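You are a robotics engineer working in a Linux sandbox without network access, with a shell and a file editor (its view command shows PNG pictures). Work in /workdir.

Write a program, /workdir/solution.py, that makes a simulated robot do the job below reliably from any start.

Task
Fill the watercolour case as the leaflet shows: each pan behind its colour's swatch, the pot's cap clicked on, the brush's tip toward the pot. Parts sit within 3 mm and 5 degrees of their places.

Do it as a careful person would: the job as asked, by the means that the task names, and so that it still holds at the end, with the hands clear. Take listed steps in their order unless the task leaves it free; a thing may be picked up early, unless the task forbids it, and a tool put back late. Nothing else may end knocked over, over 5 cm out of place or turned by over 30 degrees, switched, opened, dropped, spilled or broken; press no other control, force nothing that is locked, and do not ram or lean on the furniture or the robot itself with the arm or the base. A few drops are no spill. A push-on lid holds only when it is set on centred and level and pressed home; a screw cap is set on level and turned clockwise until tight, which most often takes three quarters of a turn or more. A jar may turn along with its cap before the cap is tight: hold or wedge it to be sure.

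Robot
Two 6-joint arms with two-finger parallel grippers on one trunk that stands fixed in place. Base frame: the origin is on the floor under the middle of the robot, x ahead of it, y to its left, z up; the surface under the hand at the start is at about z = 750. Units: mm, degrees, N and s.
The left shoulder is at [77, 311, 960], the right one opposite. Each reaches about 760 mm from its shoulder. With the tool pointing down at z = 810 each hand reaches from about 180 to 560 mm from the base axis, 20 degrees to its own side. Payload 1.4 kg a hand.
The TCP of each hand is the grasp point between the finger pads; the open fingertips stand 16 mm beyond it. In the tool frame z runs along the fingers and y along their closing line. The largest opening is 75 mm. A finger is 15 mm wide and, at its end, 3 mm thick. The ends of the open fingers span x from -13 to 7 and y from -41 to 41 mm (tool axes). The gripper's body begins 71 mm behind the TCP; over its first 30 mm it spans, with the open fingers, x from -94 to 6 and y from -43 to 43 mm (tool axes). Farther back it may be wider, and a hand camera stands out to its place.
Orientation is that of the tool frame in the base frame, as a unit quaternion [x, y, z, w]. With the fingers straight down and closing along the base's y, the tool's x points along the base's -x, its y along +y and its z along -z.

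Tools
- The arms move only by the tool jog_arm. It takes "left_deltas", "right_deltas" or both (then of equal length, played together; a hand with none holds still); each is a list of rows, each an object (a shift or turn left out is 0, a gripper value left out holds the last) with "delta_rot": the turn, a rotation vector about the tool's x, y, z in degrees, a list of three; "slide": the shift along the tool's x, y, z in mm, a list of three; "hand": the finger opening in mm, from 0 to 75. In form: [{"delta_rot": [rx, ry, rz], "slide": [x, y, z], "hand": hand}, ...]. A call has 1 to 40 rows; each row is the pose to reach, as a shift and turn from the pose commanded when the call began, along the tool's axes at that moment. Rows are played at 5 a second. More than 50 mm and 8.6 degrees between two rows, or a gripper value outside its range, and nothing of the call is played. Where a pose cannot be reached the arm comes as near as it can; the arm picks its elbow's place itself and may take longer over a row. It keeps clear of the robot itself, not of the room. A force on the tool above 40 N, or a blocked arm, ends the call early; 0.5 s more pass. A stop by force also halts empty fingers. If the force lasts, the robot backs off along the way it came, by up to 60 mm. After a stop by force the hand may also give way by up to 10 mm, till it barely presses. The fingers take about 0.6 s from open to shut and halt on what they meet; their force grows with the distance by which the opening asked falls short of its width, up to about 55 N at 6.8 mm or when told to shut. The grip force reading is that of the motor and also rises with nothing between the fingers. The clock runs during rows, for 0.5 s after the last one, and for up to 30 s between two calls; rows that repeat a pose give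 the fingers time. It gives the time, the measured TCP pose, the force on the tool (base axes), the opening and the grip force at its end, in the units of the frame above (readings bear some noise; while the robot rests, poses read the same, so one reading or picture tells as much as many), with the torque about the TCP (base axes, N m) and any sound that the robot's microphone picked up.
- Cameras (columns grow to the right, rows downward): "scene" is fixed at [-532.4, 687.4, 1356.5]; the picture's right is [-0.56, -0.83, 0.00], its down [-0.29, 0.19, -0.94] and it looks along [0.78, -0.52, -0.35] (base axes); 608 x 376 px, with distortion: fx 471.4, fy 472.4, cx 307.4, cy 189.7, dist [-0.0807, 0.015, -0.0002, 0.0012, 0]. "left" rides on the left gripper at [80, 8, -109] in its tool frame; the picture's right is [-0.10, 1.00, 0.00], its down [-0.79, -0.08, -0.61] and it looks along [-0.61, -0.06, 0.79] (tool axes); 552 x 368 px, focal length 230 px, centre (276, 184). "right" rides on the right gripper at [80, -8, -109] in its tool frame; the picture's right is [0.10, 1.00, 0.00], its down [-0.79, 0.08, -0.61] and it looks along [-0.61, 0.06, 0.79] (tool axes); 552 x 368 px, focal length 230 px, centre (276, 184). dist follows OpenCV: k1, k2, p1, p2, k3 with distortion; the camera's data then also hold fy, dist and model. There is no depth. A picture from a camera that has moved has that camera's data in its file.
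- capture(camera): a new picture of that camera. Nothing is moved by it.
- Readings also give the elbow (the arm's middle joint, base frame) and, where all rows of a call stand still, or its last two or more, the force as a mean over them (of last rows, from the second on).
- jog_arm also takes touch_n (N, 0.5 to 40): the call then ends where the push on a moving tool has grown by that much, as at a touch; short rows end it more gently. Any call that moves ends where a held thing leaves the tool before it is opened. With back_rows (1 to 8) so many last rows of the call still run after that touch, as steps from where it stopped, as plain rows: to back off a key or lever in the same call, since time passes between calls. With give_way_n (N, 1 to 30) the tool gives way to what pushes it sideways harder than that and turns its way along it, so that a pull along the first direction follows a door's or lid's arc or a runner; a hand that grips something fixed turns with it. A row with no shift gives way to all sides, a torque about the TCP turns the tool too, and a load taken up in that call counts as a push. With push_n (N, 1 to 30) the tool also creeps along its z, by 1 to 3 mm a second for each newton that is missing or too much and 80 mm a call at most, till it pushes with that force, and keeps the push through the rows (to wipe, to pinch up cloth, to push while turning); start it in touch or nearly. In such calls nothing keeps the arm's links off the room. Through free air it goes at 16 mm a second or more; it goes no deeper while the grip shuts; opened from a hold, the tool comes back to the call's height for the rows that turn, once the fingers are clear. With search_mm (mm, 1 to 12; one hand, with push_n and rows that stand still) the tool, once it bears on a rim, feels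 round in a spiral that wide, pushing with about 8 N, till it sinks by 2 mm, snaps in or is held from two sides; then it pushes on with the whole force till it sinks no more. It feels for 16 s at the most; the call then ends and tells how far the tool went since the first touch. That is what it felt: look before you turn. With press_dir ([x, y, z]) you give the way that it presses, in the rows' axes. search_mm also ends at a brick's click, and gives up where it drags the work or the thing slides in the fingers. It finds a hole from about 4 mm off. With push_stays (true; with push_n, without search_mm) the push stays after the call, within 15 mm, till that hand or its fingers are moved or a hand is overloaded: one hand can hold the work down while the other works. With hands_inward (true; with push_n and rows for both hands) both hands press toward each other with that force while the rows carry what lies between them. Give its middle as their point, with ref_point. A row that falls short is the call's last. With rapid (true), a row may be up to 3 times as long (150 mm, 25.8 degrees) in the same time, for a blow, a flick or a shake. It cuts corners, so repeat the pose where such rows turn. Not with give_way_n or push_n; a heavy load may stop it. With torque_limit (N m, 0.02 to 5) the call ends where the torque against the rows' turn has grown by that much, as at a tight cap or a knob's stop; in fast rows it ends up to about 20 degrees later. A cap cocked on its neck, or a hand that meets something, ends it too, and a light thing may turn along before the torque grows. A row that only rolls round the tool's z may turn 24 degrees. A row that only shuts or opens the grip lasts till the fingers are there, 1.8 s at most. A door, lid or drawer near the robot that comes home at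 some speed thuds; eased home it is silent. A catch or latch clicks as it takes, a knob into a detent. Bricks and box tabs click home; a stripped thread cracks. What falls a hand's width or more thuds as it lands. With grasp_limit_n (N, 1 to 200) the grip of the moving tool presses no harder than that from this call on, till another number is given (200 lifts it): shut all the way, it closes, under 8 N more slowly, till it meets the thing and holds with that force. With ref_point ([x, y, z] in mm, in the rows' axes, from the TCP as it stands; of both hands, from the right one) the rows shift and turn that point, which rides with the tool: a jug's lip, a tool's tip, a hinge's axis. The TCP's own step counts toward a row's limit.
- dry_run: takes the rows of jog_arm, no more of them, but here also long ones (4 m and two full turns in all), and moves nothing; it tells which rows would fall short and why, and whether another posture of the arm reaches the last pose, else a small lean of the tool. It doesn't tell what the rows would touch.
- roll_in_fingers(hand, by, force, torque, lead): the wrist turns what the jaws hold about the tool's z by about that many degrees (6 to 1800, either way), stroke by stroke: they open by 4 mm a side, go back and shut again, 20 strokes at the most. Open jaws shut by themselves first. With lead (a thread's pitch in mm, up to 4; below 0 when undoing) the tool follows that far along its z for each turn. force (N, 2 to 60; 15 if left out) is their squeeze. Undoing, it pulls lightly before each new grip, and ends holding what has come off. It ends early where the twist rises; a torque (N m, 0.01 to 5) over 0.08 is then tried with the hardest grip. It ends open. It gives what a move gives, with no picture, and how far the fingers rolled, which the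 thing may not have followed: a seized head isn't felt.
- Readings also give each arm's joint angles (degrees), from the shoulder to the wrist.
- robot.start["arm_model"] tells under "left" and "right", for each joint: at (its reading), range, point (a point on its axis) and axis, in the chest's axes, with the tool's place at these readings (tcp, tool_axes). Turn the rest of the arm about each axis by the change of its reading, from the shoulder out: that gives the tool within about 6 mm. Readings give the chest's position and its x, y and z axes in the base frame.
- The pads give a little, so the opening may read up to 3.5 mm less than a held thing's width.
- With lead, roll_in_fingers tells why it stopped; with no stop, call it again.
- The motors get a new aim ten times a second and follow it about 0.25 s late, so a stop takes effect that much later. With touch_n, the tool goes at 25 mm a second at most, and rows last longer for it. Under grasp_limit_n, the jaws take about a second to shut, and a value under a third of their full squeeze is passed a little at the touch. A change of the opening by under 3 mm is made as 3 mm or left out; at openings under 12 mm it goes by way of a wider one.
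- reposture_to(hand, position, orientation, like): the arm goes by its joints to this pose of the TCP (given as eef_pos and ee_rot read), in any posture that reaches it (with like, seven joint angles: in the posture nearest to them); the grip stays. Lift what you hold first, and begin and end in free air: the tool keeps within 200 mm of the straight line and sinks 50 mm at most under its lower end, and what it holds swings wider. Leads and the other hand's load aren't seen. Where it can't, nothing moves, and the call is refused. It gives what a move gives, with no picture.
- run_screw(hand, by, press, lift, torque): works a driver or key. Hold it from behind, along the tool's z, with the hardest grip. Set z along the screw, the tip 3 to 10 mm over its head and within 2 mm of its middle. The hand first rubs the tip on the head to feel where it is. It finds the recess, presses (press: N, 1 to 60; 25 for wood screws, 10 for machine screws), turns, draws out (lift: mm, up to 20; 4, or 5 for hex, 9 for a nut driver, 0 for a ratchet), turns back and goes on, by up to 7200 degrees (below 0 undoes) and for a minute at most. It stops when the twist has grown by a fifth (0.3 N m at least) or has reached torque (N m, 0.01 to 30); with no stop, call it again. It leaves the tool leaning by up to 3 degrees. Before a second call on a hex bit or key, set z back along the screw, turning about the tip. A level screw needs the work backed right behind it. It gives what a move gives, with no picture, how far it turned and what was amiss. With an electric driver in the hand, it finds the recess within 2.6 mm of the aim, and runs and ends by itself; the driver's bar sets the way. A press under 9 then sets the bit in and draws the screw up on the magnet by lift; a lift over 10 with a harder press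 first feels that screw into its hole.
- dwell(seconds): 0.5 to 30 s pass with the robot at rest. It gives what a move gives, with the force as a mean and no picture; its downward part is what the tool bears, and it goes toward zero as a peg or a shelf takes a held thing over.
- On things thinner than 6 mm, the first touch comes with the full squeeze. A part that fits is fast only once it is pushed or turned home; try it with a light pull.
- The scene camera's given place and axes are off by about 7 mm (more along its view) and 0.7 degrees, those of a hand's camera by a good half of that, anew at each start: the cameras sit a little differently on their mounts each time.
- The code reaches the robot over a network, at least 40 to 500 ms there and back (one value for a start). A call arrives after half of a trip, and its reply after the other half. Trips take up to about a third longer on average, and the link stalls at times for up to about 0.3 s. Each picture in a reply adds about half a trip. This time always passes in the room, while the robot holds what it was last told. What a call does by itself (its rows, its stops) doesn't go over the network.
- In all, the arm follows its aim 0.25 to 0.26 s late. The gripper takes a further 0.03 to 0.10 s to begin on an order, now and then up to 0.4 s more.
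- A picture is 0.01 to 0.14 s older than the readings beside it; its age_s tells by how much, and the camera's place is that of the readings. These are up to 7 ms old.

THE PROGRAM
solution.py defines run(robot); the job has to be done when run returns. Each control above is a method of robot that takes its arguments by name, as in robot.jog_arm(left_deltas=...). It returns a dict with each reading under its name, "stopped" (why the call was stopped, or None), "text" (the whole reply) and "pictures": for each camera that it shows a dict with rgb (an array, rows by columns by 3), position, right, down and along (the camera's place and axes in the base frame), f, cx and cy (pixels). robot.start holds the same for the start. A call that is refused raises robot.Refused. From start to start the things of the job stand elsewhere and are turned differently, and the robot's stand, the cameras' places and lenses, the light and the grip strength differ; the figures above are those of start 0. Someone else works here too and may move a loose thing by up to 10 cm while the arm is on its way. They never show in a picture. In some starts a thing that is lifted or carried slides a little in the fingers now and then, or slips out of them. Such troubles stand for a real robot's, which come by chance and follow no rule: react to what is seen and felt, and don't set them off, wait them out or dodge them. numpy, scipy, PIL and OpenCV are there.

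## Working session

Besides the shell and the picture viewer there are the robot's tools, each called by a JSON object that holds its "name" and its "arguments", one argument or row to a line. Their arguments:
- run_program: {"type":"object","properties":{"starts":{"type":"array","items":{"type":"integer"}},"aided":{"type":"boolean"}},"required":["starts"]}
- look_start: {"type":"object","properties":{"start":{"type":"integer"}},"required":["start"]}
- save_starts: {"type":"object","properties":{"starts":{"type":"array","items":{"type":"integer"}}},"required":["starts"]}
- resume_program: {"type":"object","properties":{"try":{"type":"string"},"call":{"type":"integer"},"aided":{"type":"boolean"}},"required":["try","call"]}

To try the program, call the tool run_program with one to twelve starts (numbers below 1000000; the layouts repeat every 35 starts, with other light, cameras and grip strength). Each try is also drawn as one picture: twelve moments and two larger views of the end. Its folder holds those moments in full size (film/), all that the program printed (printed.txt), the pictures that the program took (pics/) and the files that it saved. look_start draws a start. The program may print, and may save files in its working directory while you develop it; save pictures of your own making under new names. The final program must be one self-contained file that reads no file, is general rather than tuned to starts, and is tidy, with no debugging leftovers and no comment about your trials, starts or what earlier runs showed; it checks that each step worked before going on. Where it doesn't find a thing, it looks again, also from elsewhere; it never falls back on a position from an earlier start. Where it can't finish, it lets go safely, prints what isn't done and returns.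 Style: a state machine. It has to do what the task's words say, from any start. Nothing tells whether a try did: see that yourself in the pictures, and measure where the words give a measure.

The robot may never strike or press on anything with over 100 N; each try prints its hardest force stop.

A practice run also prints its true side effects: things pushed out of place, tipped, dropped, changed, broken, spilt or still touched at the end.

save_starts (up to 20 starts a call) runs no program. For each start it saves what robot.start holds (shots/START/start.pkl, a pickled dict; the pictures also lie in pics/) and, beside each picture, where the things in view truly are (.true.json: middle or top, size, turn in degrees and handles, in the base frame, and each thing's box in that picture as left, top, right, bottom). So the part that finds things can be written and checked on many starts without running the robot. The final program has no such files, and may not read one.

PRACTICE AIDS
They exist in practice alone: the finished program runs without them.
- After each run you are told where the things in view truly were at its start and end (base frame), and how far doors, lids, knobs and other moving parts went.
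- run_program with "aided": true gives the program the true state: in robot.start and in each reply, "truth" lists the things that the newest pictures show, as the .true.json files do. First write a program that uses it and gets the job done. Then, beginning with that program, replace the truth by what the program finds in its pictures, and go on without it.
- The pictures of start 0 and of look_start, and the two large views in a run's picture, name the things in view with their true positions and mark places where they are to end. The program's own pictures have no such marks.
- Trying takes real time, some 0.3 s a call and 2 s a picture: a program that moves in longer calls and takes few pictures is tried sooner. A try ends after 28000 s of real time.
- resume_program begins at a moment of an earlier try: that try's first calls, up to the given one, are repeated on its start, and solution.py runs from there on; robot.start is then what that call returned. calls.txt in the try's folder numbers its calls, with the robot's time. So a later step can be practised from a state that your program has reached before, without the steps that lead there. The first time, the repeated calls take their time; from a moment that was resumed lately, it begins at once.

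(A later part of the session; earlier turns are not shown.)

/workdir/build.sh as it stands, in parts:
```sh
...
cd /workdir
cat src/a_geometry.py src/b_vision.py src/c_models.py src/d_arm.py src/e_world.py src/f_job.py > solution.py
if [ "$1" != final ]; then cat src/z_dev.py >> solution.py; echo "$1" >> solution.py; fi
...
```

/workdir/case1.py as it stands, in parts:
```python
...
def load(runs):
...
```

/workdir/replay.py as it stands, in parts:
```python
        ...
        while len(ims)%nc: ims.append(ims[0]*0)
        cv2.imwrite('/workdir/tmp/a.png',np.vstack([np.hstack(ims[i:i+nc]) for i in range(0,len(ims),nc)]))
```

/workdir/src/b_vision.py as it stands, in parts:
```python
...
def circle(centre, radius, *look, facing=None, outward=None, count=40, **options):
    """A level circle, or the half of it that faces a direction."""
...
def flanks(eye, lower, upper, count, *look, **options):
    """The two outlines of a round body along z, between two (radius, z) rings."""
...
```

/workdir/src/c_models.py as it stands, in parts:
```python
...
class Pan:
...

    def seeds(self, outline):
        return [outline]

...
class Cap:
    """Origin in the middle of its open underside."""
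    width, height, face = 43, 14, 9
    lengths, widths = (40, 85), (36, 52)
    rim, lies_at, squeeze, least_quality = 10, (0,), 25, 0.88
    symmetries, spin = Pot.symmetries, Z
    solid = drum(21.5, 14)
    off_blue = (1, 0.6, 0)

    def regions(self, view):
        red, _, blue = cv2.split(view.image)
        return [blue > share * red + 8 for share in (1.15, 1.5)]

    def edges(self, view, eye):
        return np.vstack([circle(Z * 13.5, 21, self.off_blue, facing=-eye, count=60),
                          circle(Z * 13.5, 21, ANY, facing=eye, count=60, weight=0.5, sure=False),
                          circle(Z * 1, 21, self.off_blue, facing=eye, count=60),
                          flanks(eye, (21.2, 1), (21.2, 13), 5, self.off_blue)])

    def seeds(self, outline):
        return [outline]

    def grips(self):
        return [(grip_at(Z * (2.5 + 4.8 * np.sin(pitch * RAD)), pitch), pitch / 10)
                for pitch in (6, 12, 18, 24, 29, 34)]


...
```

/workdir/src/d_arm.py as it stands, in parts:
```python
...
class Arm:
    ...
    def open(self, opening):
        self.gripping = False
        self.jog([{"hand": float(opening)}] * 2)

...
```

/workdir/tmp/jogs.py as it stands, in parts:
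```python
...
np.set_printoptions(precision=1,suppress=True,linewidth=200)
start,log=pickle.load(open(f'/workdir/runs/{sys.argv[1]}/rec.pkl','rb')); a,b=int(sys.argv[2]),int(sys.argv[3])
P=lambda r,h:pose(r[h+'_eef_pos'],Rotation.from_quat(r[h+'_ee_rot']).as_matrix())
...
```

{"name": "run_program", "arguments": {
  "starts": [0,4,27],
  "aided": true
}}

```text
start 0: the program ran to its end; ended at 206 s after 139 calls; force stops 0; side effects: none; picture: runs/009_start0/film.png
truly, at the start (base frame, mm): yellow paint pan middle [520.0, -245.0, 769.0], turned -93.0 degrees; beige paint pan middle [440.0, 212.0, 769.0], turned -89.0 degrees; orange paint pan middle [440.0, -379.0, 769.0], turned -87.0 degrees; red paint pan middle [507.0, 270.0, 769.0], turned 134.0 degrees; pink paint pan middle [422.0, 150.0, 769.0], turned 41.0 degrees; purple paint pan middle [520.0, -312.0, 769.0], turned -82.0 degrees; blue paint pan middle [520.0, 212.0, 769.0], turned -94.0 degrees; teal paint pan middle [520.0, -379.0, 769.0], turned -92.0 degrees; green paint pan middle [440.0, -245.0, 769.0], turned -88.0 degrees; brown paint pan middle [520.0, 145.0, 769.0], turned -84.0 degrees; grey paint pan middle [440.0, -312.0, 769.0], turned -98.0 degrees; black paint pan middle [440.0, 279.0, 769.0], turned -99.0 degrees; water pot middle [610.0, -265.0, 782.0], turned -90.0 degrees; mop brush middle [620.0, 207.0, 778.0], turned 54.0 degrees; pot cap middle [610.0, -350.0, 767.0], turned -90.0 degrees; blue t-shirt middle [392.0, 741.0, 760.0], its own corners (two of the hem, then the upper outer ends) [[192.0, 892.0, 752.0], [215.0, 580.0, 752.0], [505.0, 529.0, 754.0], [489.0, 914.0, 751.0]], the middle of its top edge [500.0, 741.0, 752.0], 56% lying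 open
truly, at the end (base frame, mm): yellow paint pan middle [520.0, -245.0, 769.0], turned -93.0 degrees; beige paint pan middle [440.0, 212.0, 769.0], turned -89.0 degrees; orange paint pan middle [440.0, -379.0, 769.0], turned -87.0 degrees; red paint pan middle [507.0, 270.0, 769.0], turned 134.0 degrees; pink paint pan middle [422.0, 150.0, 769.0], turned 41.0 degrees; purple paint pan middle [520.0, -312.0, 769.0], turned -82.0 degrees; blue paint pan middle [520.0, 212.0, 769.0], turned -94.0 degrees; teal paint pan middle [520.0, -379.0, 769.0], turned -92.0 degrees; green paint pan middle [440.0, -245.0, 769.0], turned -88.0 degrees; brown paint pan middle [520.0, 145.0, 769.0], turned -84.0 degrees; grey paint pan middle [440.0, -312.0, 769.0], turned -98.0 degrees; black paint pan middle [440.0, 279.0, 769.0], turned -99.0 degrees; water pot middle [546.0, -151.0, 790.0], turned -63.0 degrees; mop brush middle [620.0, 207.0, 778.0], turned 44.0 degrees; pot cap middle [546.0, -151.0, 813.0], turned -23.0 degrees; blue t-shirt middle [392.0, 741.0, 760.0], its own corners (two of the hem, then the upper outer ends) [[192.0, 892.0, 752.0], [215.0, 580.0, 752.0], [505.0, 529.0, 754.0], [489.0, 914.0, 751.0]], the middle of its top edge [500.0, 741.0, 752.0], 56% lying open
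Not done: yellow pan, beige pan, orange pan, red pan, pink pan, purple pan, blue pan, teal pan, green pan, brown pan, grey pan, black pan, pot cap, brcalls 139 pics 60 cpu 26 troubles 30

start 4: the program ran to its end; ended at 349 s after 224 calls; force stops 0; side effects: none; picture: runs/009_start4/film.png
truly, at the start (base frame, mm): yellow paint pan middle [506.0, -145.0, 769.0], turned -3.0 degrees; beige paint pan middle [440.0, 312.0, 769.0], turned -89.0 degrees; orange paint pan middle [440.0, -279.0, 769.0], turned -87.0 degrees; red paint pan middle [520.0, 379.0, 769.0], turned -83.0 degrees; pink paint pan middle [440.0, 245.0, 769.0], turned -100.0 degrees; purple paint pan middle [520.0, -212.0, 769.0], turned -82.0 degrees; blue paint pan middle [520.0, 312.0, 769.0], turned -94.0 degrees; teal paint pan middle [520.0, -279.0, 769.0], turned -92.0 degrees; green paint pan middle [453.0, -129.0, 769.0], turned 76.0 degrees; grey paint pan middle [440.0, -212.0, 769.0], turned -98.0 degrees; black paint pan middle [440.0, 379.0, 769.0], turned -99.0 degrees; water pot middle [610.0, -165.0, 782.0], turned -90.0 degrees; mop brush middle [620.0, 307.0, 778.0], turned 54.0 degrees; pot cap middle [610.0, -250.0, 767.0], turned -90.0 degrees; purple sea sketch middle [306.0, -375.0, 619.0], turned -90.0 degrees; blue t-shirt middle [392.0, 841.0, 760.0], its own corners (two of the hem, then the upper outer ends) [[192.0, 992.0, 752.0], [215.0, 680.0, 752.0], [505.0, 629.0, 754.0], [489.0, 1014.0, 751.0]], the middle of its top edge [500.0, 841.0, 752.0], 56% lying open
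truly, at the end (base frame, mm): yellow paint pan middle [506.0, -145.0, 769.0], turned -3.0 degrees; beige paint pan middle [440.0, 312.0, 769.0], turned -89.0 degrees; orange paint pan middle [440.0, -279.0, 769.0], turned -87.0 degrees; red paint pan middle [520.0, 379.0, 769.0], turned -83.0 degrees; pink paint pan middle [440.0, 245.0, 769.0], turned -100.0 degrees; purple paint pan middle [520.0, -212.0, 769.0], turned -82.0 degrees; teal paint pan middle [520.0, -279.0, 769.0], turned -92.0 degrees; green paint pan middle [453.0, -129.0, 769.0], turned 76.0 degrees; grey paint pan middle [440.0, -212.0, 769.0], turned -98.0 degrees; black paint pan middle [440.0, 379.0, 769.0], turned -99.0 degrees; water pot middle [546.0, -51.0, 790.0], turned -151.0 degrees; mop brush middle [590.0, 41.0, 786.0], turned 180.0 degrees; pot cap middle [344.0, 14.0, 757.0], turned 25.0 degrees; purple sea sketch middle [306.0, -375.0, 619.0], turned -90.0 degrees; sliding lid middle [337.0, -207.0, 586.0], turned -90.0 degrees; watercolour case middle [520.0, 50.0, 775.0], turned -90.0 degrees
Not done: yellow pan, beige pan, orange pan, red pan, pink pan, purple pan, blue pan, teal pan, green pan, brown pan, grey pan, black pan, pot cap
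calls 224 pics 97 cpu 52 troubles 9

start 27: the program ran to its end; ended at 519 s after 283 calls; force stops 3, the hardest at 50 N; side effects: none; picture: runs/009_start27/film.png
truly, at the start (base frame, mm): yellow paint pan middle [570.0, -295.0, 769.0], turned -93.0 degrees; beige paint pan middle [490.0, 162.0, 769.0], turned -89.0 degrees; orange paint pan middle [502.0, -435.0, 769.0], turned -81.0 degrees; red paint pan middle [553.0, 233.0, 769.0], turned 135.0 degrees; pink paint pan middle [490.0, 95.0, 769.0], turned -100.0 degrees; purple paint pan middle [570.0, -362.0, 769.0], turned -82.0 degrees; blue paint pan middle [558.0, 157.0, 769.0], turned -17.0 degrees; teal paint pan middle [570.0, -429.0, 769.0], turned -92.0 degrees; green paint pan middle [490.0, -295.0, 769.0], turned -88.0 degrees; brown paint pan middle [570.0, 95.0, 769.0], turned -84.0 degrees; grey paint pan middle [490.0, -362.0, 769.0], turned -98.0 degrees; black paint pan middle [490.0, 229.0, 769.0], turned -99.0 degrees; water pot middle [660.0, -315.0, 782.0], turned -90.0 degrees; mop brush middle [670.0, 157.0, 778.0], turned 54.0 degrees; pot cap middle [660.0, -400.0, 767.0], turned -90.0 degrees; blue t-shirt middle [442.0, 691.0, 760.0], its own corners (two of the hem, then the upper outer ends) [[242.0, 842.0, 752.0], [265.0, 530.0, 752.0], [555.0, 479.0, 754.0], [539.0, 864.0, 751.0]], the middle of its top edge [550.0, 691.0, 752.0], 56% lying open
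truly, at the end (base frame, mm): yellow paint pan middle [570.0, -295.0, 769.0], turned -93.0 degrees; beige paint pan middle [490.0, 162.0, 769.0], turned -89.0 degrees; orange paint pan middle [502.0, -435.0, 769.0], turned -81.0 degrees; red paint pan middle [553.0, 233.0, 769.0], turned 135.0 degrees; pink paint pan middle [490.0, 95.0, 769.0], turned -100.0 degrees; purple paint pan middle [570.0, -362.0, 769.0], turned -82.0 degrees; blue paint pan middle [558.0, 157.0, 769.0], turned -17.0 degrees; teal paint pan middle [570.0, -429.0, 769.0], turned -92.0 degrees; green paint pan middle [490.0, -295.0, 769.0], turned -88.0 degrees; brown paint pan middle [570.0, 95.0, 769.0], turned -84.0 degrees; grey paint pan middle [490.0, -362.0, 769.0], turned -98.0 degrees; black paint pan middle [490.0, 229.0, 769.0], turned -99.0 degrees; water pot middle [389.0, -3.0, 771.0], turned -3.0 degrees; mop brush middle [670.0, 162.0, 778.0], turned 180.0 degrees; pot cap middle [660.0, -400.0, 767.0], turned -90.0 degrees; blue t-shirt middle [442.0, 691.0, 760.0], its own corners (two of the hem, then the upper outer ends) [[242.0, 842.0, 752.0], [265.0, 530.0, 752.0], [555.0, 479.0, 754.0], [539.0, 864.0, 751.0]], the middle of its top edge [550.0, 691.0, 752.0], 56% lying open
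Not done: yellow pan, beige pan, orange pan, red pan, pink pan, purple pan, blue pan, teal pan, green pan, brown pan, grey pan, black pan, water pot, calls 283 pics 112 cpu 42 troubles 15
```

```bash
cd /workdir && grep -v " pan " runs/009_start0/log.txt | cut -c1-200 | head -75
```

```text
== SURVEY None #0 t 0
   mount q0.87
   #9 case [  4.6 -10.1   9.5   4.3   2.    0.1] q0.92 s0.80
   #11 case [ 1.4  1.6 -0.3 -0.5 -0.4  0.1] q0.88 s0.74
   #13 case [-0.6 -0.5  0.1 -0.1  0.2 -0.1] q0.95 s0.83
   #15 case [-0.5 -1.4  0.9 -0.2  0.1  0.1] q0.82 s0.50
   #17 case [-0.8 -3.   1.5  0.1  0.   0.2] q0.71 s0.19
   #19 case [-0.3 -3.3  1.2  0.  -0.1 -0.1] q0.82 s0.22
   mount q0.88
   #29 case [  9.7 -19.6  11.7  -0.2   1.    3.8] q1.00 s0.79
   #31 case [ 1.6 -1.3 -0.2 -0.4 -0.1 -0. ] q0.96 s0.71
   #33 case [0.9 0.5 0.6 0.3 0.2 0.1] q0.96 s0.77
   #35 case [ 2.2 -0.4  1.3  0.3 -0.2 -0.2] q0.93 s0.70
   #37 case [ 0.5  1.7  1.6  0.5 -0.2  0. ] q0.87 s0.14
   #39 case [ 0.6  0.5  1.8  0.3 -0.1 -0.1] q0.93 s0.15
left err [ -2.75   1.39  -0.43   2.73   1.55  -3.18  -1.55 -41.63  19.36] n 4 mount [ 0.19  0.22 -6.46 -0.1   0.22  0.47]
right err [  2.59   0.77  -1.54   1.55  -0.79  -0.95  22.2  -39.4   11.38] n 4 mount [ 1.18  3.18 -5.03  0.27 -0.03 -0.07]
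   water pot [  90.  -215.2   -8.4   63.6] n4 c0.00
   pot cap [  89.4 -300.7   -8.4   13.4] n3 c0.00
   brush [101.4 257.8   9.5 -90.5] n1 c0.00
   things 15
== PLAN water pot right cost 3.2 pitch 24 [-5.12  0.   38.69] open 54 spare None [ -0.  -0. -90.] [0. 0. 0.] cpu 5.7
== PICK water pot #39 t 64.5
   #41 case none q0.94 s0.08 reloc True [  86.7 -216.1   -8.2   63.6] tilt 0 q0.97 freez -7.6 miss [ 3.5 -3.4 46.7  0.7 -0.1  0.5]
   #43 case none q0.76 s0.06 reloc True [  86.8 -217.8   -8.3   63.6] tilt 0 q0.97 freez -7.5 miss [-3.1 -1.1 15.3 -0.1 -0.1 -0. ]
   #45 case none q0.75 s0.04 reloc True [  86.2 -217.5   -8.7   63.6] tilt 0 q0.93 freez -8.9 miss [ 1.8 -0.1  0.9 -0.2  0.1 -0.3]
   #47 case none q0.76 s0.05 hold [ 0.6  0.2  0.9  0.2  0.7 -0.3] q0.93 w 39.1 at [  61.6 -116.5   -8.7   -0.5   -0.9  -26.4]
== PUT water pot #48 t 80.7
   #50 case [-1.1  0.4  0.3  0.2  0.2  0.2] q0.96 s0.37 hold [-0.2  0.2  1.2  0.2  1.1 -0.3] q0.92 w 39.1 at [-0.3 -0.3 28.4  0.2 -0.2  0.1]
   #52 case [ 0.5 -0.1  0.3  0.   0.   0. ] q0.95 s0.35 hold [-0.3  0.2  1.2  0.4  1.2 -0.3] q0.92 w 39.1 at [ 1.3  0.  15.5  0.1 -0.1  0.2]
   #54 case [ 0.3 -0.2  0.1 -0.   0.   0. ] q0.95 s0.35 hold [-0.2  0.2  1.2  0.3  1.1 -0.3] q0.92 w 39.1 at [ 0.4 -0.3 12.7  0.  -0.1  0.2]
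   #56 case [ 0.4 -0.4 -0.1  0.1 -0.  -0.1] q0.93 s0.32 hold [-0.2  0.2  1.3  0.3  1.1 -0.3] q0.92 w 39.1 at [ 0.3 -0.3  1.5  0.1 -0.1  0.2]
== CHECK water pot #59 t 91.8
   #60 case [ 0.2 -1.5 -0.3 -0.  -0.  -0.1] q0.92 s0.40 sits water pot True [-1.  -0.2  0.9  0.1 -0.8  0. ] q0.96 1
== PLAN pot cap right cost 4.0 pitch 24 [-5.12  0.   19.14] open 57 spare None [  0.   0. -60.] [ 0.  0. 15.] cpu 4.5
== PICK pot cap #60 t 91.8
   #62 case none q0.00 s0.00 reloc True [  85.5 -300.8   -8.9   13.4] tilt 0 q1.00 freez -9.3 miss [ 1.5 -0.9 46.1 -0.1  0.2 -0. ]
   #64 case none q0.00 s0.00 reloc True [  85.  -302.9   -8.9   13.4] tilt 0 q0.97 freez -9.3 miss [-2.4 -1.5 16.6 -0.   0.  -0.5]
   #66 case none q0.00 s0.00 reloc True [  85.  -303.2   -9.    13.4] tilt 0 q0.89 freez -9.4 miss [ 1.3 -0.3  0.5  0.2  0.  -0.1]
   #68 case none q0.00 s0.00 hold [0.2 0.1 0.5 0.4 1.2 0.2] q0.84 w 42.0 at [   6.2 -210.9  -45.5   -0.9   -1.   -61.8]
== PUT pot cap #69 t 107.0
   #71 case [-1.   0.2  0.1 -0.1  0.   0. ] q0.95 s0.49 hold [-0.3  0.2  1.   0.4  2.   0.2] q0.39 w 42.0 at [-1.1  0.4 21.9 -0.4 -0.4 -0.2]
   #73 case [-0.1  0.7  0.7  0.1 -0.1 -0. ] q0.94 s0.48 hold [-1.7  0.2  3.4 -0.1 10.1  0.2] q0.30 w 42.0 at [ 1.2  0.5 11.7  0.4 -8.2  0.1]
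   #75 case [ 0.9  0.   0.2 -0.   0.   0.1] q0.91 s0.47 hold [-0.4  0.1  1.4 -0.1  4.1  0.2] q0.45 w 42.0 at [ 0.3  0.2 13.8  0.7  3.2  0.1]
   #77 case [-0.3 -0.7 -0.8 -0.   0.1 -0.1] q0.91 s0.46 hold [-0.6  0.2  1.4 -0.1  3.6  0.2] q0.81 w 42.0 at [-0.9 -0.  10.9  0.7  2.2  0.1]
   #79 case [-0.2  0.1  0.2 -0.  -0.  -0. ] q0.91 s0.48 hold [-0.3  0.2  1.6 -0.3  6.   0.2] q0.33 w 42.0 at [-0.6 -0.  11.9  0.9 -1.6  0.1]
   #81 case [ 1.  -1.4  0.5  0.2 -0.  -0.2] q0.91 s0.44 hold [-0.3  0.1  0.7 -0.1  2.4  0.2] q0.85 w 42.0 at [ 1.1 -0.5  5.1  0.2  2.7  0. ]
put: the part does not show between the fingers
== RECOVER pot cap #83 t 119.1
   #86 case [-0.6 -0.2 -1.5 -0.3  0.1  0.1] q0.99 s0.74
== PUT pot cap #86 t 123.8
   #88 case [-0.2 -1.1  0.2 -0.1  0.1 -0.2] q0.95 s0.48 hold [ 0.7  0.1 -0.   0.4 -4.1 -0. ] q0.38 w 42.0 at [-1.3 -2.4 23.1 -0.5  4.  -0.6]
   #90 case [-0.5 -0.7 -0.2  0.   0.   0. ] q0.92 s0.45 hold [ 0.5  0.1  0.4  0.5 -1.9  0.1] q0.53 w 42.0 at [-1.  -0.3 11.  -0.1 -1.8  0. ]
   #92 case [ 0.2  0.   0.7 -0.  -0.1 -0. ] q0.95 s0.47 hold [-1.5  0.3  5.5  0.7 15.5  0.2] q0.66 w 42.0 at [  5.1   0.1  10.5  -0.4 -18.8  -0.1]
   #94 case [ 1.5  1.7 -0.1 -0.   0.   0.2] q0.90 s0.50 hold [ 1.6  0.1 -0.5  0.4 -4.2  0.1] q0.47 w 42.0 at [ 0.4  1.7 17.8 -0.  14.2  0.3]
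   #96 case [-1.2 -0.7 -0.4  0.1  0.1 -0. ] q0.94 s0.48 hold [ 1.2  0.2 -0.2  0.3 -3.5  0.1] q0.81 w 42.0 at [-2.5  0.9 10.9  0.1  4.2  0.2]
   #98 case [-0.3  0.4 -0.2 -0.1  0.  -0. ] q0.96 s0.48 hold [ 0.5  0.2  0.5 -0.2  0.1  0.1] q0.81 w 42.0 at [-0.7  1.2 11.   0.7 -2.2  0.2]
put: the part does not show between the fingers
== RECOVER pot cap #100 t 135.8
   #103 case [-0.6 -0.1 -1.  -0.2  0.1  0.1] q1.00 s0.75
== PUT pot cap #103 t 140.5
   #105 case none q0.57 s0.24 hold [ 2.6  0.  -2.1  0.7 -6.2 -0. ] q0.85 w 42.0 at [-1.6  0.7 48.2 -1.1  6.5 -0.2]
   #107 case none q0.50 s0.14 hold [ 2.2 -0.  -2.   0.7 -5.7 -0. ] q0.50 w 42.0 at [ 1.5  0.7  2.9  0.2 -1.1 -0.4]
   #109 case none q0.50 s0.14 hold [ 1.8 -0.1 -2.   0.6 -5.4 -0. ] q0.45 w 42.0 at [ 2.   0.7  2.5  0.2 -1.7 -0.4]
== CHECK pot cap #112 t 152.9
   #113 case none q0.52 s0.27 reloc False [-173.9   76.5  -16.1   -0.4] tilt 9 q0.00 freez -11.3 miss [ 3.6  2.7 31.4 25.2  4.4 54.5]
== SEARCH pot cap #113 t 152.9
   #117 case [ 2.5  1.3 -2.3 -0.  -0.1  0. ] q0.74 s0.47
== PLAN pot cap right cost 2.5 pitch 12 [-1.95  0.   18.93] open 57 spare None [  -0.   -0. -150.] [ 0.  0. 15.] cpu 3.9
== PICK pot cap #117 t 164.7
   #121 case none q0.62 s0.20 reloc True [-170.1   75.2  -18.2  144.6] tilt 0 q0.88 freez -16.3 miss [-0.5  2.5 46.9  0.3 -0.1  0.1]
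   #123 case none q0.55 s0.15 reloc True [-170.3   74.8  -18.2  144.6] tilt 0 q0.95 freez -17.3 miss [ 0.8 -0.  16.6 -0.1  0.2 -0.1]
   #125 case [ 1.  -1.2 -1.6 -0.3 -0.1 -0.4] q0.75 s0.12 reloc True [-170.2   73.4  -18.7  144.6] tilt 0 q0.76 freez -19.0 miss [ 0.8 -0.  -1.3 -0.4  0.4 -0.5]
   #127 case [-0.1 -0.2  0.3 -0.1  0.1  0.1] q0.79 s0.12 hold [ 1.5  0.  -1.   0.1  0.6 -0.8] q0.83 w 41.8 at [-142.1  221.1  -55.    -0.3   -0.6  -20.5]
== PUT pot cap #128 t 188.5
```

```bash
cd /workdir && cat > pic.py <<'E'
# pic.py run n1 n2 ... : raw pictures by call number; env CROP, SC, NC
import sys,os,pickle,cv2,numpy as np
start,LOG=pickle.load(open(f'/workdir/runs/{sys.argv[1]}/rec.pkl','rb')); ims=[]; sc=float(os.environ.get('SC',1))
for n in map(int,sys.argv[2:]):
    while LOG[n-1][0]!='cap': n+=1
    im=np.ascontiguousarray(cv2.imdecode(LOG[n-1][2]['pic']['rgb'],1)[:,:,::-1])
    if os.environ.get('CROP'): x0,y0,x1,y1=map(int,os.environ['CROP'].split(',')); im=im[y0:y1,x0:x1]
    im=cv2.resize(im,None,fx=sc,fy=sc,interpolation=cv2.INTER_CUBIC); cv2.putText(im,str(n),(5,22),0,0.7,(0,0,255),2); ims.append(im)
nc=min(len(ims),int(os.environ.get('NC',3)))
while len(ims)%nc: ims.append(ims[0]*0)
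cv2.imwrite('/workdir/tmp/a.png',np.vstack([np.hstack(ims[i:i+nc]) for i in range(0,len(ims),nc)]))
E
CROP=190,70,370,250 SC=2.8 python pic.py 009_start0 47 56 60 64 68 71 77 81 113
```

```text
(no output)
```

View /workdir/tmp/a.png

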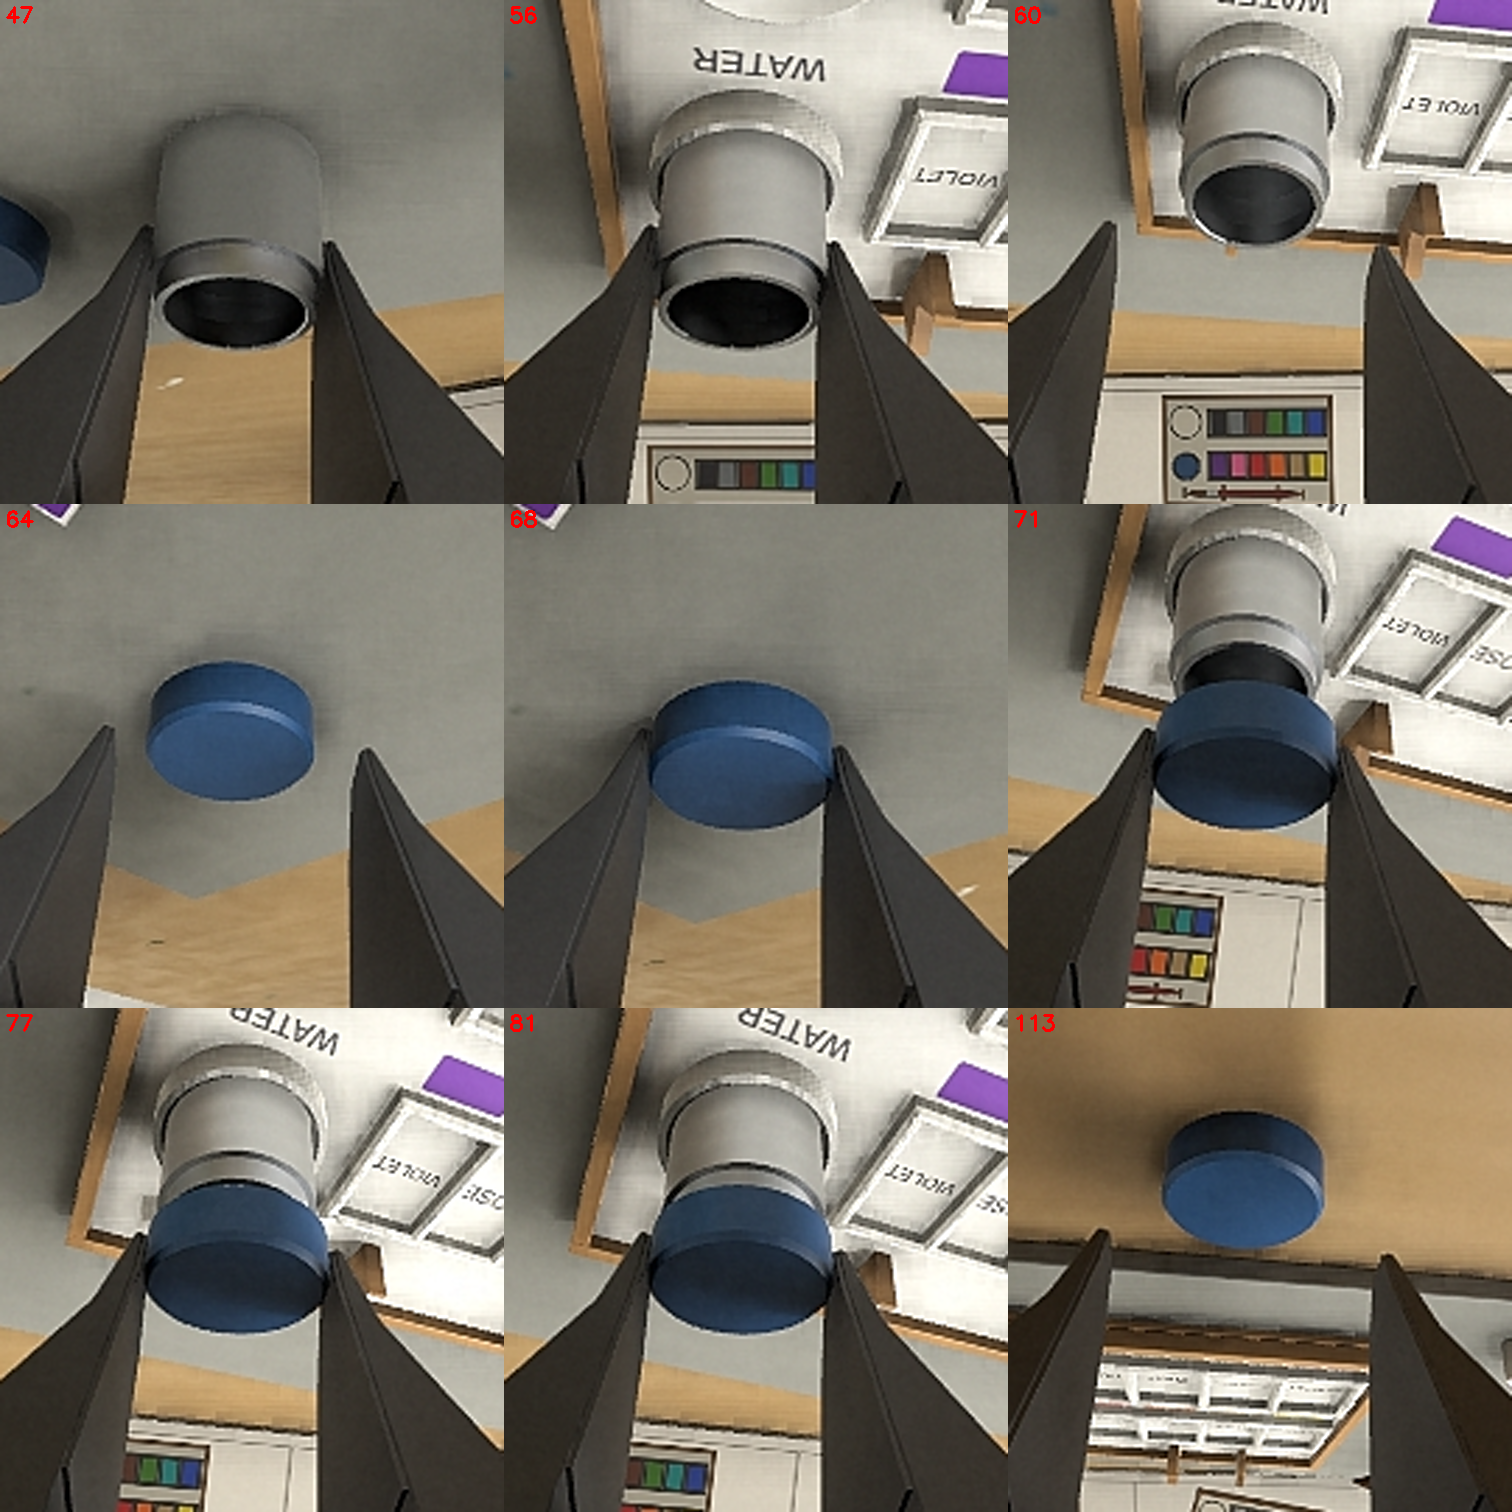

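```bash
cd /workdir && python - <<'E'
p='src/c_models.py'; s=open(p).read()
a=s.index("        return np.vstack([circle(Z * 13.5"); b=s.index("    def seeds",a)
s=s[:a]+'''        top, below_chamfer = (circle(Z * z, radius, self.off_blue, count=72) for radius, z in ((20, 14), (21.5, 12.5)))
        outward = (eye - below_chamfer[:, :3]) * below_chamfer[:, 6:9]
        side_shows, chamfer_shows = outward.sum(axis=1) > 0, outward.sum(axis=1) + eye[2] - 12.5 > 0
        return np.vstack([top[~chamfer_shows], below_chamfer[chamfer_shows & ~side_shows],
                          circle(Z * 0, 21.5, self.off_blue, facing=eye, count=72),
                          flanks(eye, (21.5, 1), (21.5, 12), 5, self.off_blue)])

'''+s[b:]
s=s.replace("off_blue = (1, 0.6, 0)","off_blue = (1, 0.3, -0.9)")
open(p,'w').write(s)
E
OMP_NUM_THREADS=1 OPT='dict(only=["pot","brush"])' CROP=190,70,370,250 SC=2.8 NC=3 timeout 200 python replay.py 009_start0 62 64 66 68 71 73 77 79 81 | cut -c1-200 | grep -A20 "PICK pot cap"; grep -v " pan " runs/009_start27/log.txt | cut -c1-210 | sed -n '15,60p'
```

```text
== PICK pot cap #60 t 91.8
   #62 case none q0.00 s0.00 reloc True [  86.8 -302.    -9.5   13.4] tilt 0 q1.00 freez -10.9 miss [ -0.1  -2.2  47.5  -6.3   0.4 -13.7]
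   #64 case none q0.00 s0.00 reloc True [  86.7 -304.6   -9.9   13.4] tilt 0 q1.00 freez -10.7 miss [ -4.5  -2.7  18.5  -6.1   0.3 -14.3]
   #66 case none q0.00 s0.00 reloc True [  86.3 -304.4   -9.4   13.4] tilt 0 q0.96 freez -10.5 miss [ -0.4  -1.5   1.8  -5.9   0.3 -13.8]
   #68 case none q0.00 s0.00 reloc True [  85.9 -303.2   -8.8   13.4] tilt 0 q0.91 freez -10.3 miss [ -0.1  -1.3  -0.2  -5.9   0.2 -13.6]
   #71 case [-1.   0.2  0.1 -0.1  0.   0. ] q0.91 s0.49 reloc False [  85.9 -303.2   -8.8   13.4] tilt 0 q0.00 freez -8.8 miss [  17.7 -207.7   65.9   18.5   -1.4   43. ]
pick: the part has gone
== RECOVER pot cap #71 t 107.0
== SEARCH pot cap #72 t 112.2
   #73 case [-0.9  0.8  0.8 -0.  -0.  -0. ] q0.92 s0.47
   #75 case [ 0.1  0.7  0.8 -0.1  0.   0.1] q0.87 s0.47
   #77 case [-0.3 -0.1 -0.2 -0.1  0.   0. ] q0.87 s0.46
   #79 case [-0.5 -0.   0.  -0.1 -0.  -0. ] q0.88 s0.47
   #81 case [ 0.6 -1.5  0.5  0.   0.  -0.2] q0.90 s0.44
calls 82 pics 37 cpu 15 troubles 1
   #39 case [-0.7 -0.2  0.3  0.1 -0.1 -0.1] q0.93 s0.18
left err [ 2.73  0.96 -0.13 -1.58  1.2   2.66  4.66 22.43  3.  ] n 4 mount [-0.66  0.34 -5.47 -0.04  0.   -0.03]
right err [-2.74 -0.17  0.44  1.02 -0.01  2.07 -9.79 20.73 -3.71] n 4 mount [ 0.65  2.05 -2.21  0.08  0.04  0.13]
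   water pot [  90.2 -214.6   -8.5   10.4] n3 c0.00
   pot cap [  89.8 -300.    -8.7  127.9] n4 c0.00
   brush [101.8 257.5   9.6 -90.6] n1 c0.00
   things 15
== PLAN water pot right cost 4.5 pitch 34 [-7.59  0.   37.58] open 54 spare None [  0.   0. -30.] [0. 0. 0.] cpu 3.5
== PICK water pot #39 t 71.3
   #41 case none q0.78 s0.07 reloc True [  91.  -215.4   -8.6   10.4] tilt 0 q1.00 freez -8.5 miss [-1.3 -1.2 45.6  0.1 -0.2  0.2]
   #43 case none q0.74 s0.06 reloc True [  91.8 -217.1   -8.2   10.4] tilt 0 q0.90 freez -7.9 miss [-1.5 -0.  16.6 -0.2 -0.1 -0.2]
   #45 case none q0.67 s0.04 reloc True [  92.8 -216.1   -6.3   10.4] tilt 1 q1.00 freez -6.3 miss [-0.7  0.4 -1.4  0.3 -0.2 -0.1]
   #47 case none q0.62 s0.04 hold [ 1.2  0.  -2.   0.2  0.2  0. ] q0.93 w 39.0 at [  65.1 -114.6   -6.2   -0.2   -0.2  -19.6]
== PUT water pot #48 t 86.7
   #50 case [-0.8 -1.3 -0.3 -0.   0.2 -0. ] q0.88 s0.31 hold [ 2.3  0.  -2.4 -0.  -0.1  0. ] q0.90 w 39.0 at [-3.4 -1.4 27.1  0.2  0.4 -0.1]
   #52 case [ 0.4 -1.1 -0.1 -0.  -0.1 -0. ] q0.87 s0.30 hold [ 3.1  0.3 -2.8  0.1  0.2  0. ] q0.83 w 39.0 at [-0.6 -1.6 14.4 -0.1 -0.1 -0.1]
   #54 case [ 0.2 -0.1 -0.1 -0.1 -0.  -0.1] q0.88 s0.30 hold [ 3.8  0.4 -2.9  0.1 -0.1  0. ] q0.94 w 39.0 at [-1.3 -0.1 13.4 -0.1  0.2 -0. ]
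   #56 case [-0.3  0.1 -0.   0.   0.1  0. ] q0.89 s0.30 hold [ 4.   0.4 -3.   0.2 -0.   0. ] q0.86 w 39.0 at [ 0.6  0.7 13.7 -0.2 -0.2  0. ]
   #58 case [-0.2  2.5  1.9  0.  -0.1  0.3] q0.88 s0.29 hold [ 4.3  0.5 -2.9  0.2 -0.4  0. ] q0.89 w 39.0 at [-2.2 -0.4  7.7 -0.3  0.2  0.1]
   #60 case [ 0.3 -0.1  1.3  0.  -0.  -0. ] q0.85 s0.29 hold [ 4.4  0.2 -3.5 -0.2 -0.   0. ] q0.94 w 39.0 at [-2.4 -0.4  7.8 -0.   0.   0.1]
put: the part does not show between the fingers
== RECOVER water pot #62 t 99.6
   #65 case [-0.6 -1.5 -0.1 -0.2 -0.  -0.2] q0.99 s0.75
== PUT water pot #65 t 104.9
   #67 case [-0.7  1.3 -0.4  0.   0.1  0.3] q0.89 s0.30 hold [0.4 0.2 1.4 0.3 2.  0. ] q0.92 w 38.9 at [-1.4  0.6 23.8 -0.3 -1.5  0.7]
   #69 case [ 0.1  0.2 -0.2 -0.   0.   0.1] q0.88 s0.29 hold [-0.4  0.2  1.4  0.3  2.8 -0. ] q0.81 w 38.9 at [ 2.4  0.2 14.  -0.1 -1.3  0. ]
   #71 case [ 0.2 -0.3  0.1 -0.   0.  -0. ] q0.89 s0.30 hold [ 0.8  0.6  1.1  0.6  2.5 -0. ] q0.81 w 38.9 at [ 0.3 -0.8 14.4 -0.3 -0.3  0. ]
   #73 case [-0.1 -0.2  0.  -0.   0.  -0. ] q0.89 s0.30 hold [ 1.   0.6  1.1  0.6  2.3 -0. ] q0.85 w 38.9 at [-0.7 -1.  13.7 -0.4 -0.   0. ]
   #75 case [ 0.2 -0.9  0.1  0.  -0.1 -0.1] q0.90 s0.30 hold [ 1.1  0.6  1.   0.6  2.4 -0. ] q0.96 w 38.9 at [-1.  -1.1 13.1 -0.3 -0.   0. ]
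   #77 case [ 0.1 -0.9 -0.2  0.   0.  -0.1] q0.89 s0.30 hold [ 1.7  0.6  0.6  0.5  2.3 -0. ] q0.96 w 38.9 at [-1.  -0.7 12.3 -0.3  0.1 -0.1]
put: the part does not show between the fingers
== RECOVER water pot #79 t 118.6
   #82 case [-0.2 -1.2 -0.7 -0.2  0.  -0.1] q0.99 s0.74
== PUT water pot #82 t 124.0
   #84 case none q0.43 s0.21 hold [ 1.6  0.1 -0.4 -0.  -0.6 -0. ] q0.85 w 38.9 at [-3.6 -0.9 48.3 -0.2  1.2  0.6]
   #86 case none q0.62 s0.26 hold [ 1.2 -0.2 -0.1 -0.3 -1.5  0. ] q0.93 w 38.9 at [ 2.1  1.6  2.9  0.6  0.3 -0.2]
   #88 case none q0.63 s0.26 hold [ 1.6 -0.3 -0.1 -0.4 -2.5 -0. ] q0.94 w 38.9 at [ 2.4  1.3  2.7  0.7  0.8 -0.3]
== CHECK water pot #91 t 138.7
   #92 case none q0.55 s0.36 reloc False [-180.6   95.1  -15.9   -0.3] tilt 8 q0.06 freez 13.0 miss [ 6.4  0.3 31.9 16.1  1.7 25.6]
== SEARCH water pot #92 t 138.7
   #96 case [ 0.6  0.8 -0.3  0.1 -0.1 -0.1] q0.77 s0.39
== PLAN water pot right cost 2.8 pitch 18 [-3.55  0.   39.14] open 54 spare None [ 0.  0. 30.] [ 0.  0. 15.] cpu 2.3
== PICK water pot #96 t 151.3
   #100 case none q0.84 s0.05 reloc True [-175.8   96.6  -18.3  113.5] tilt 0 q0.96 freez -17.4 miss [ 3.1  0.6 49.  -0.8 -1.3  0.3]
   #102 case none q0.67 s0.05 reloc True [-177.5   98.4  -18.1  113.5] tilt 0 q0.76 freez -17.3 miss [-1.2 -0.1 16.6  0.3  0.   0.3]
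   #104 case none q0.63 s0.05 reloc True [-177.9   97.8  -18.4  113.5] tilt 0 q0.79 freez -17.6 miss [-0.4 -0.2  0.7  0.2  0.1  0.1]
```

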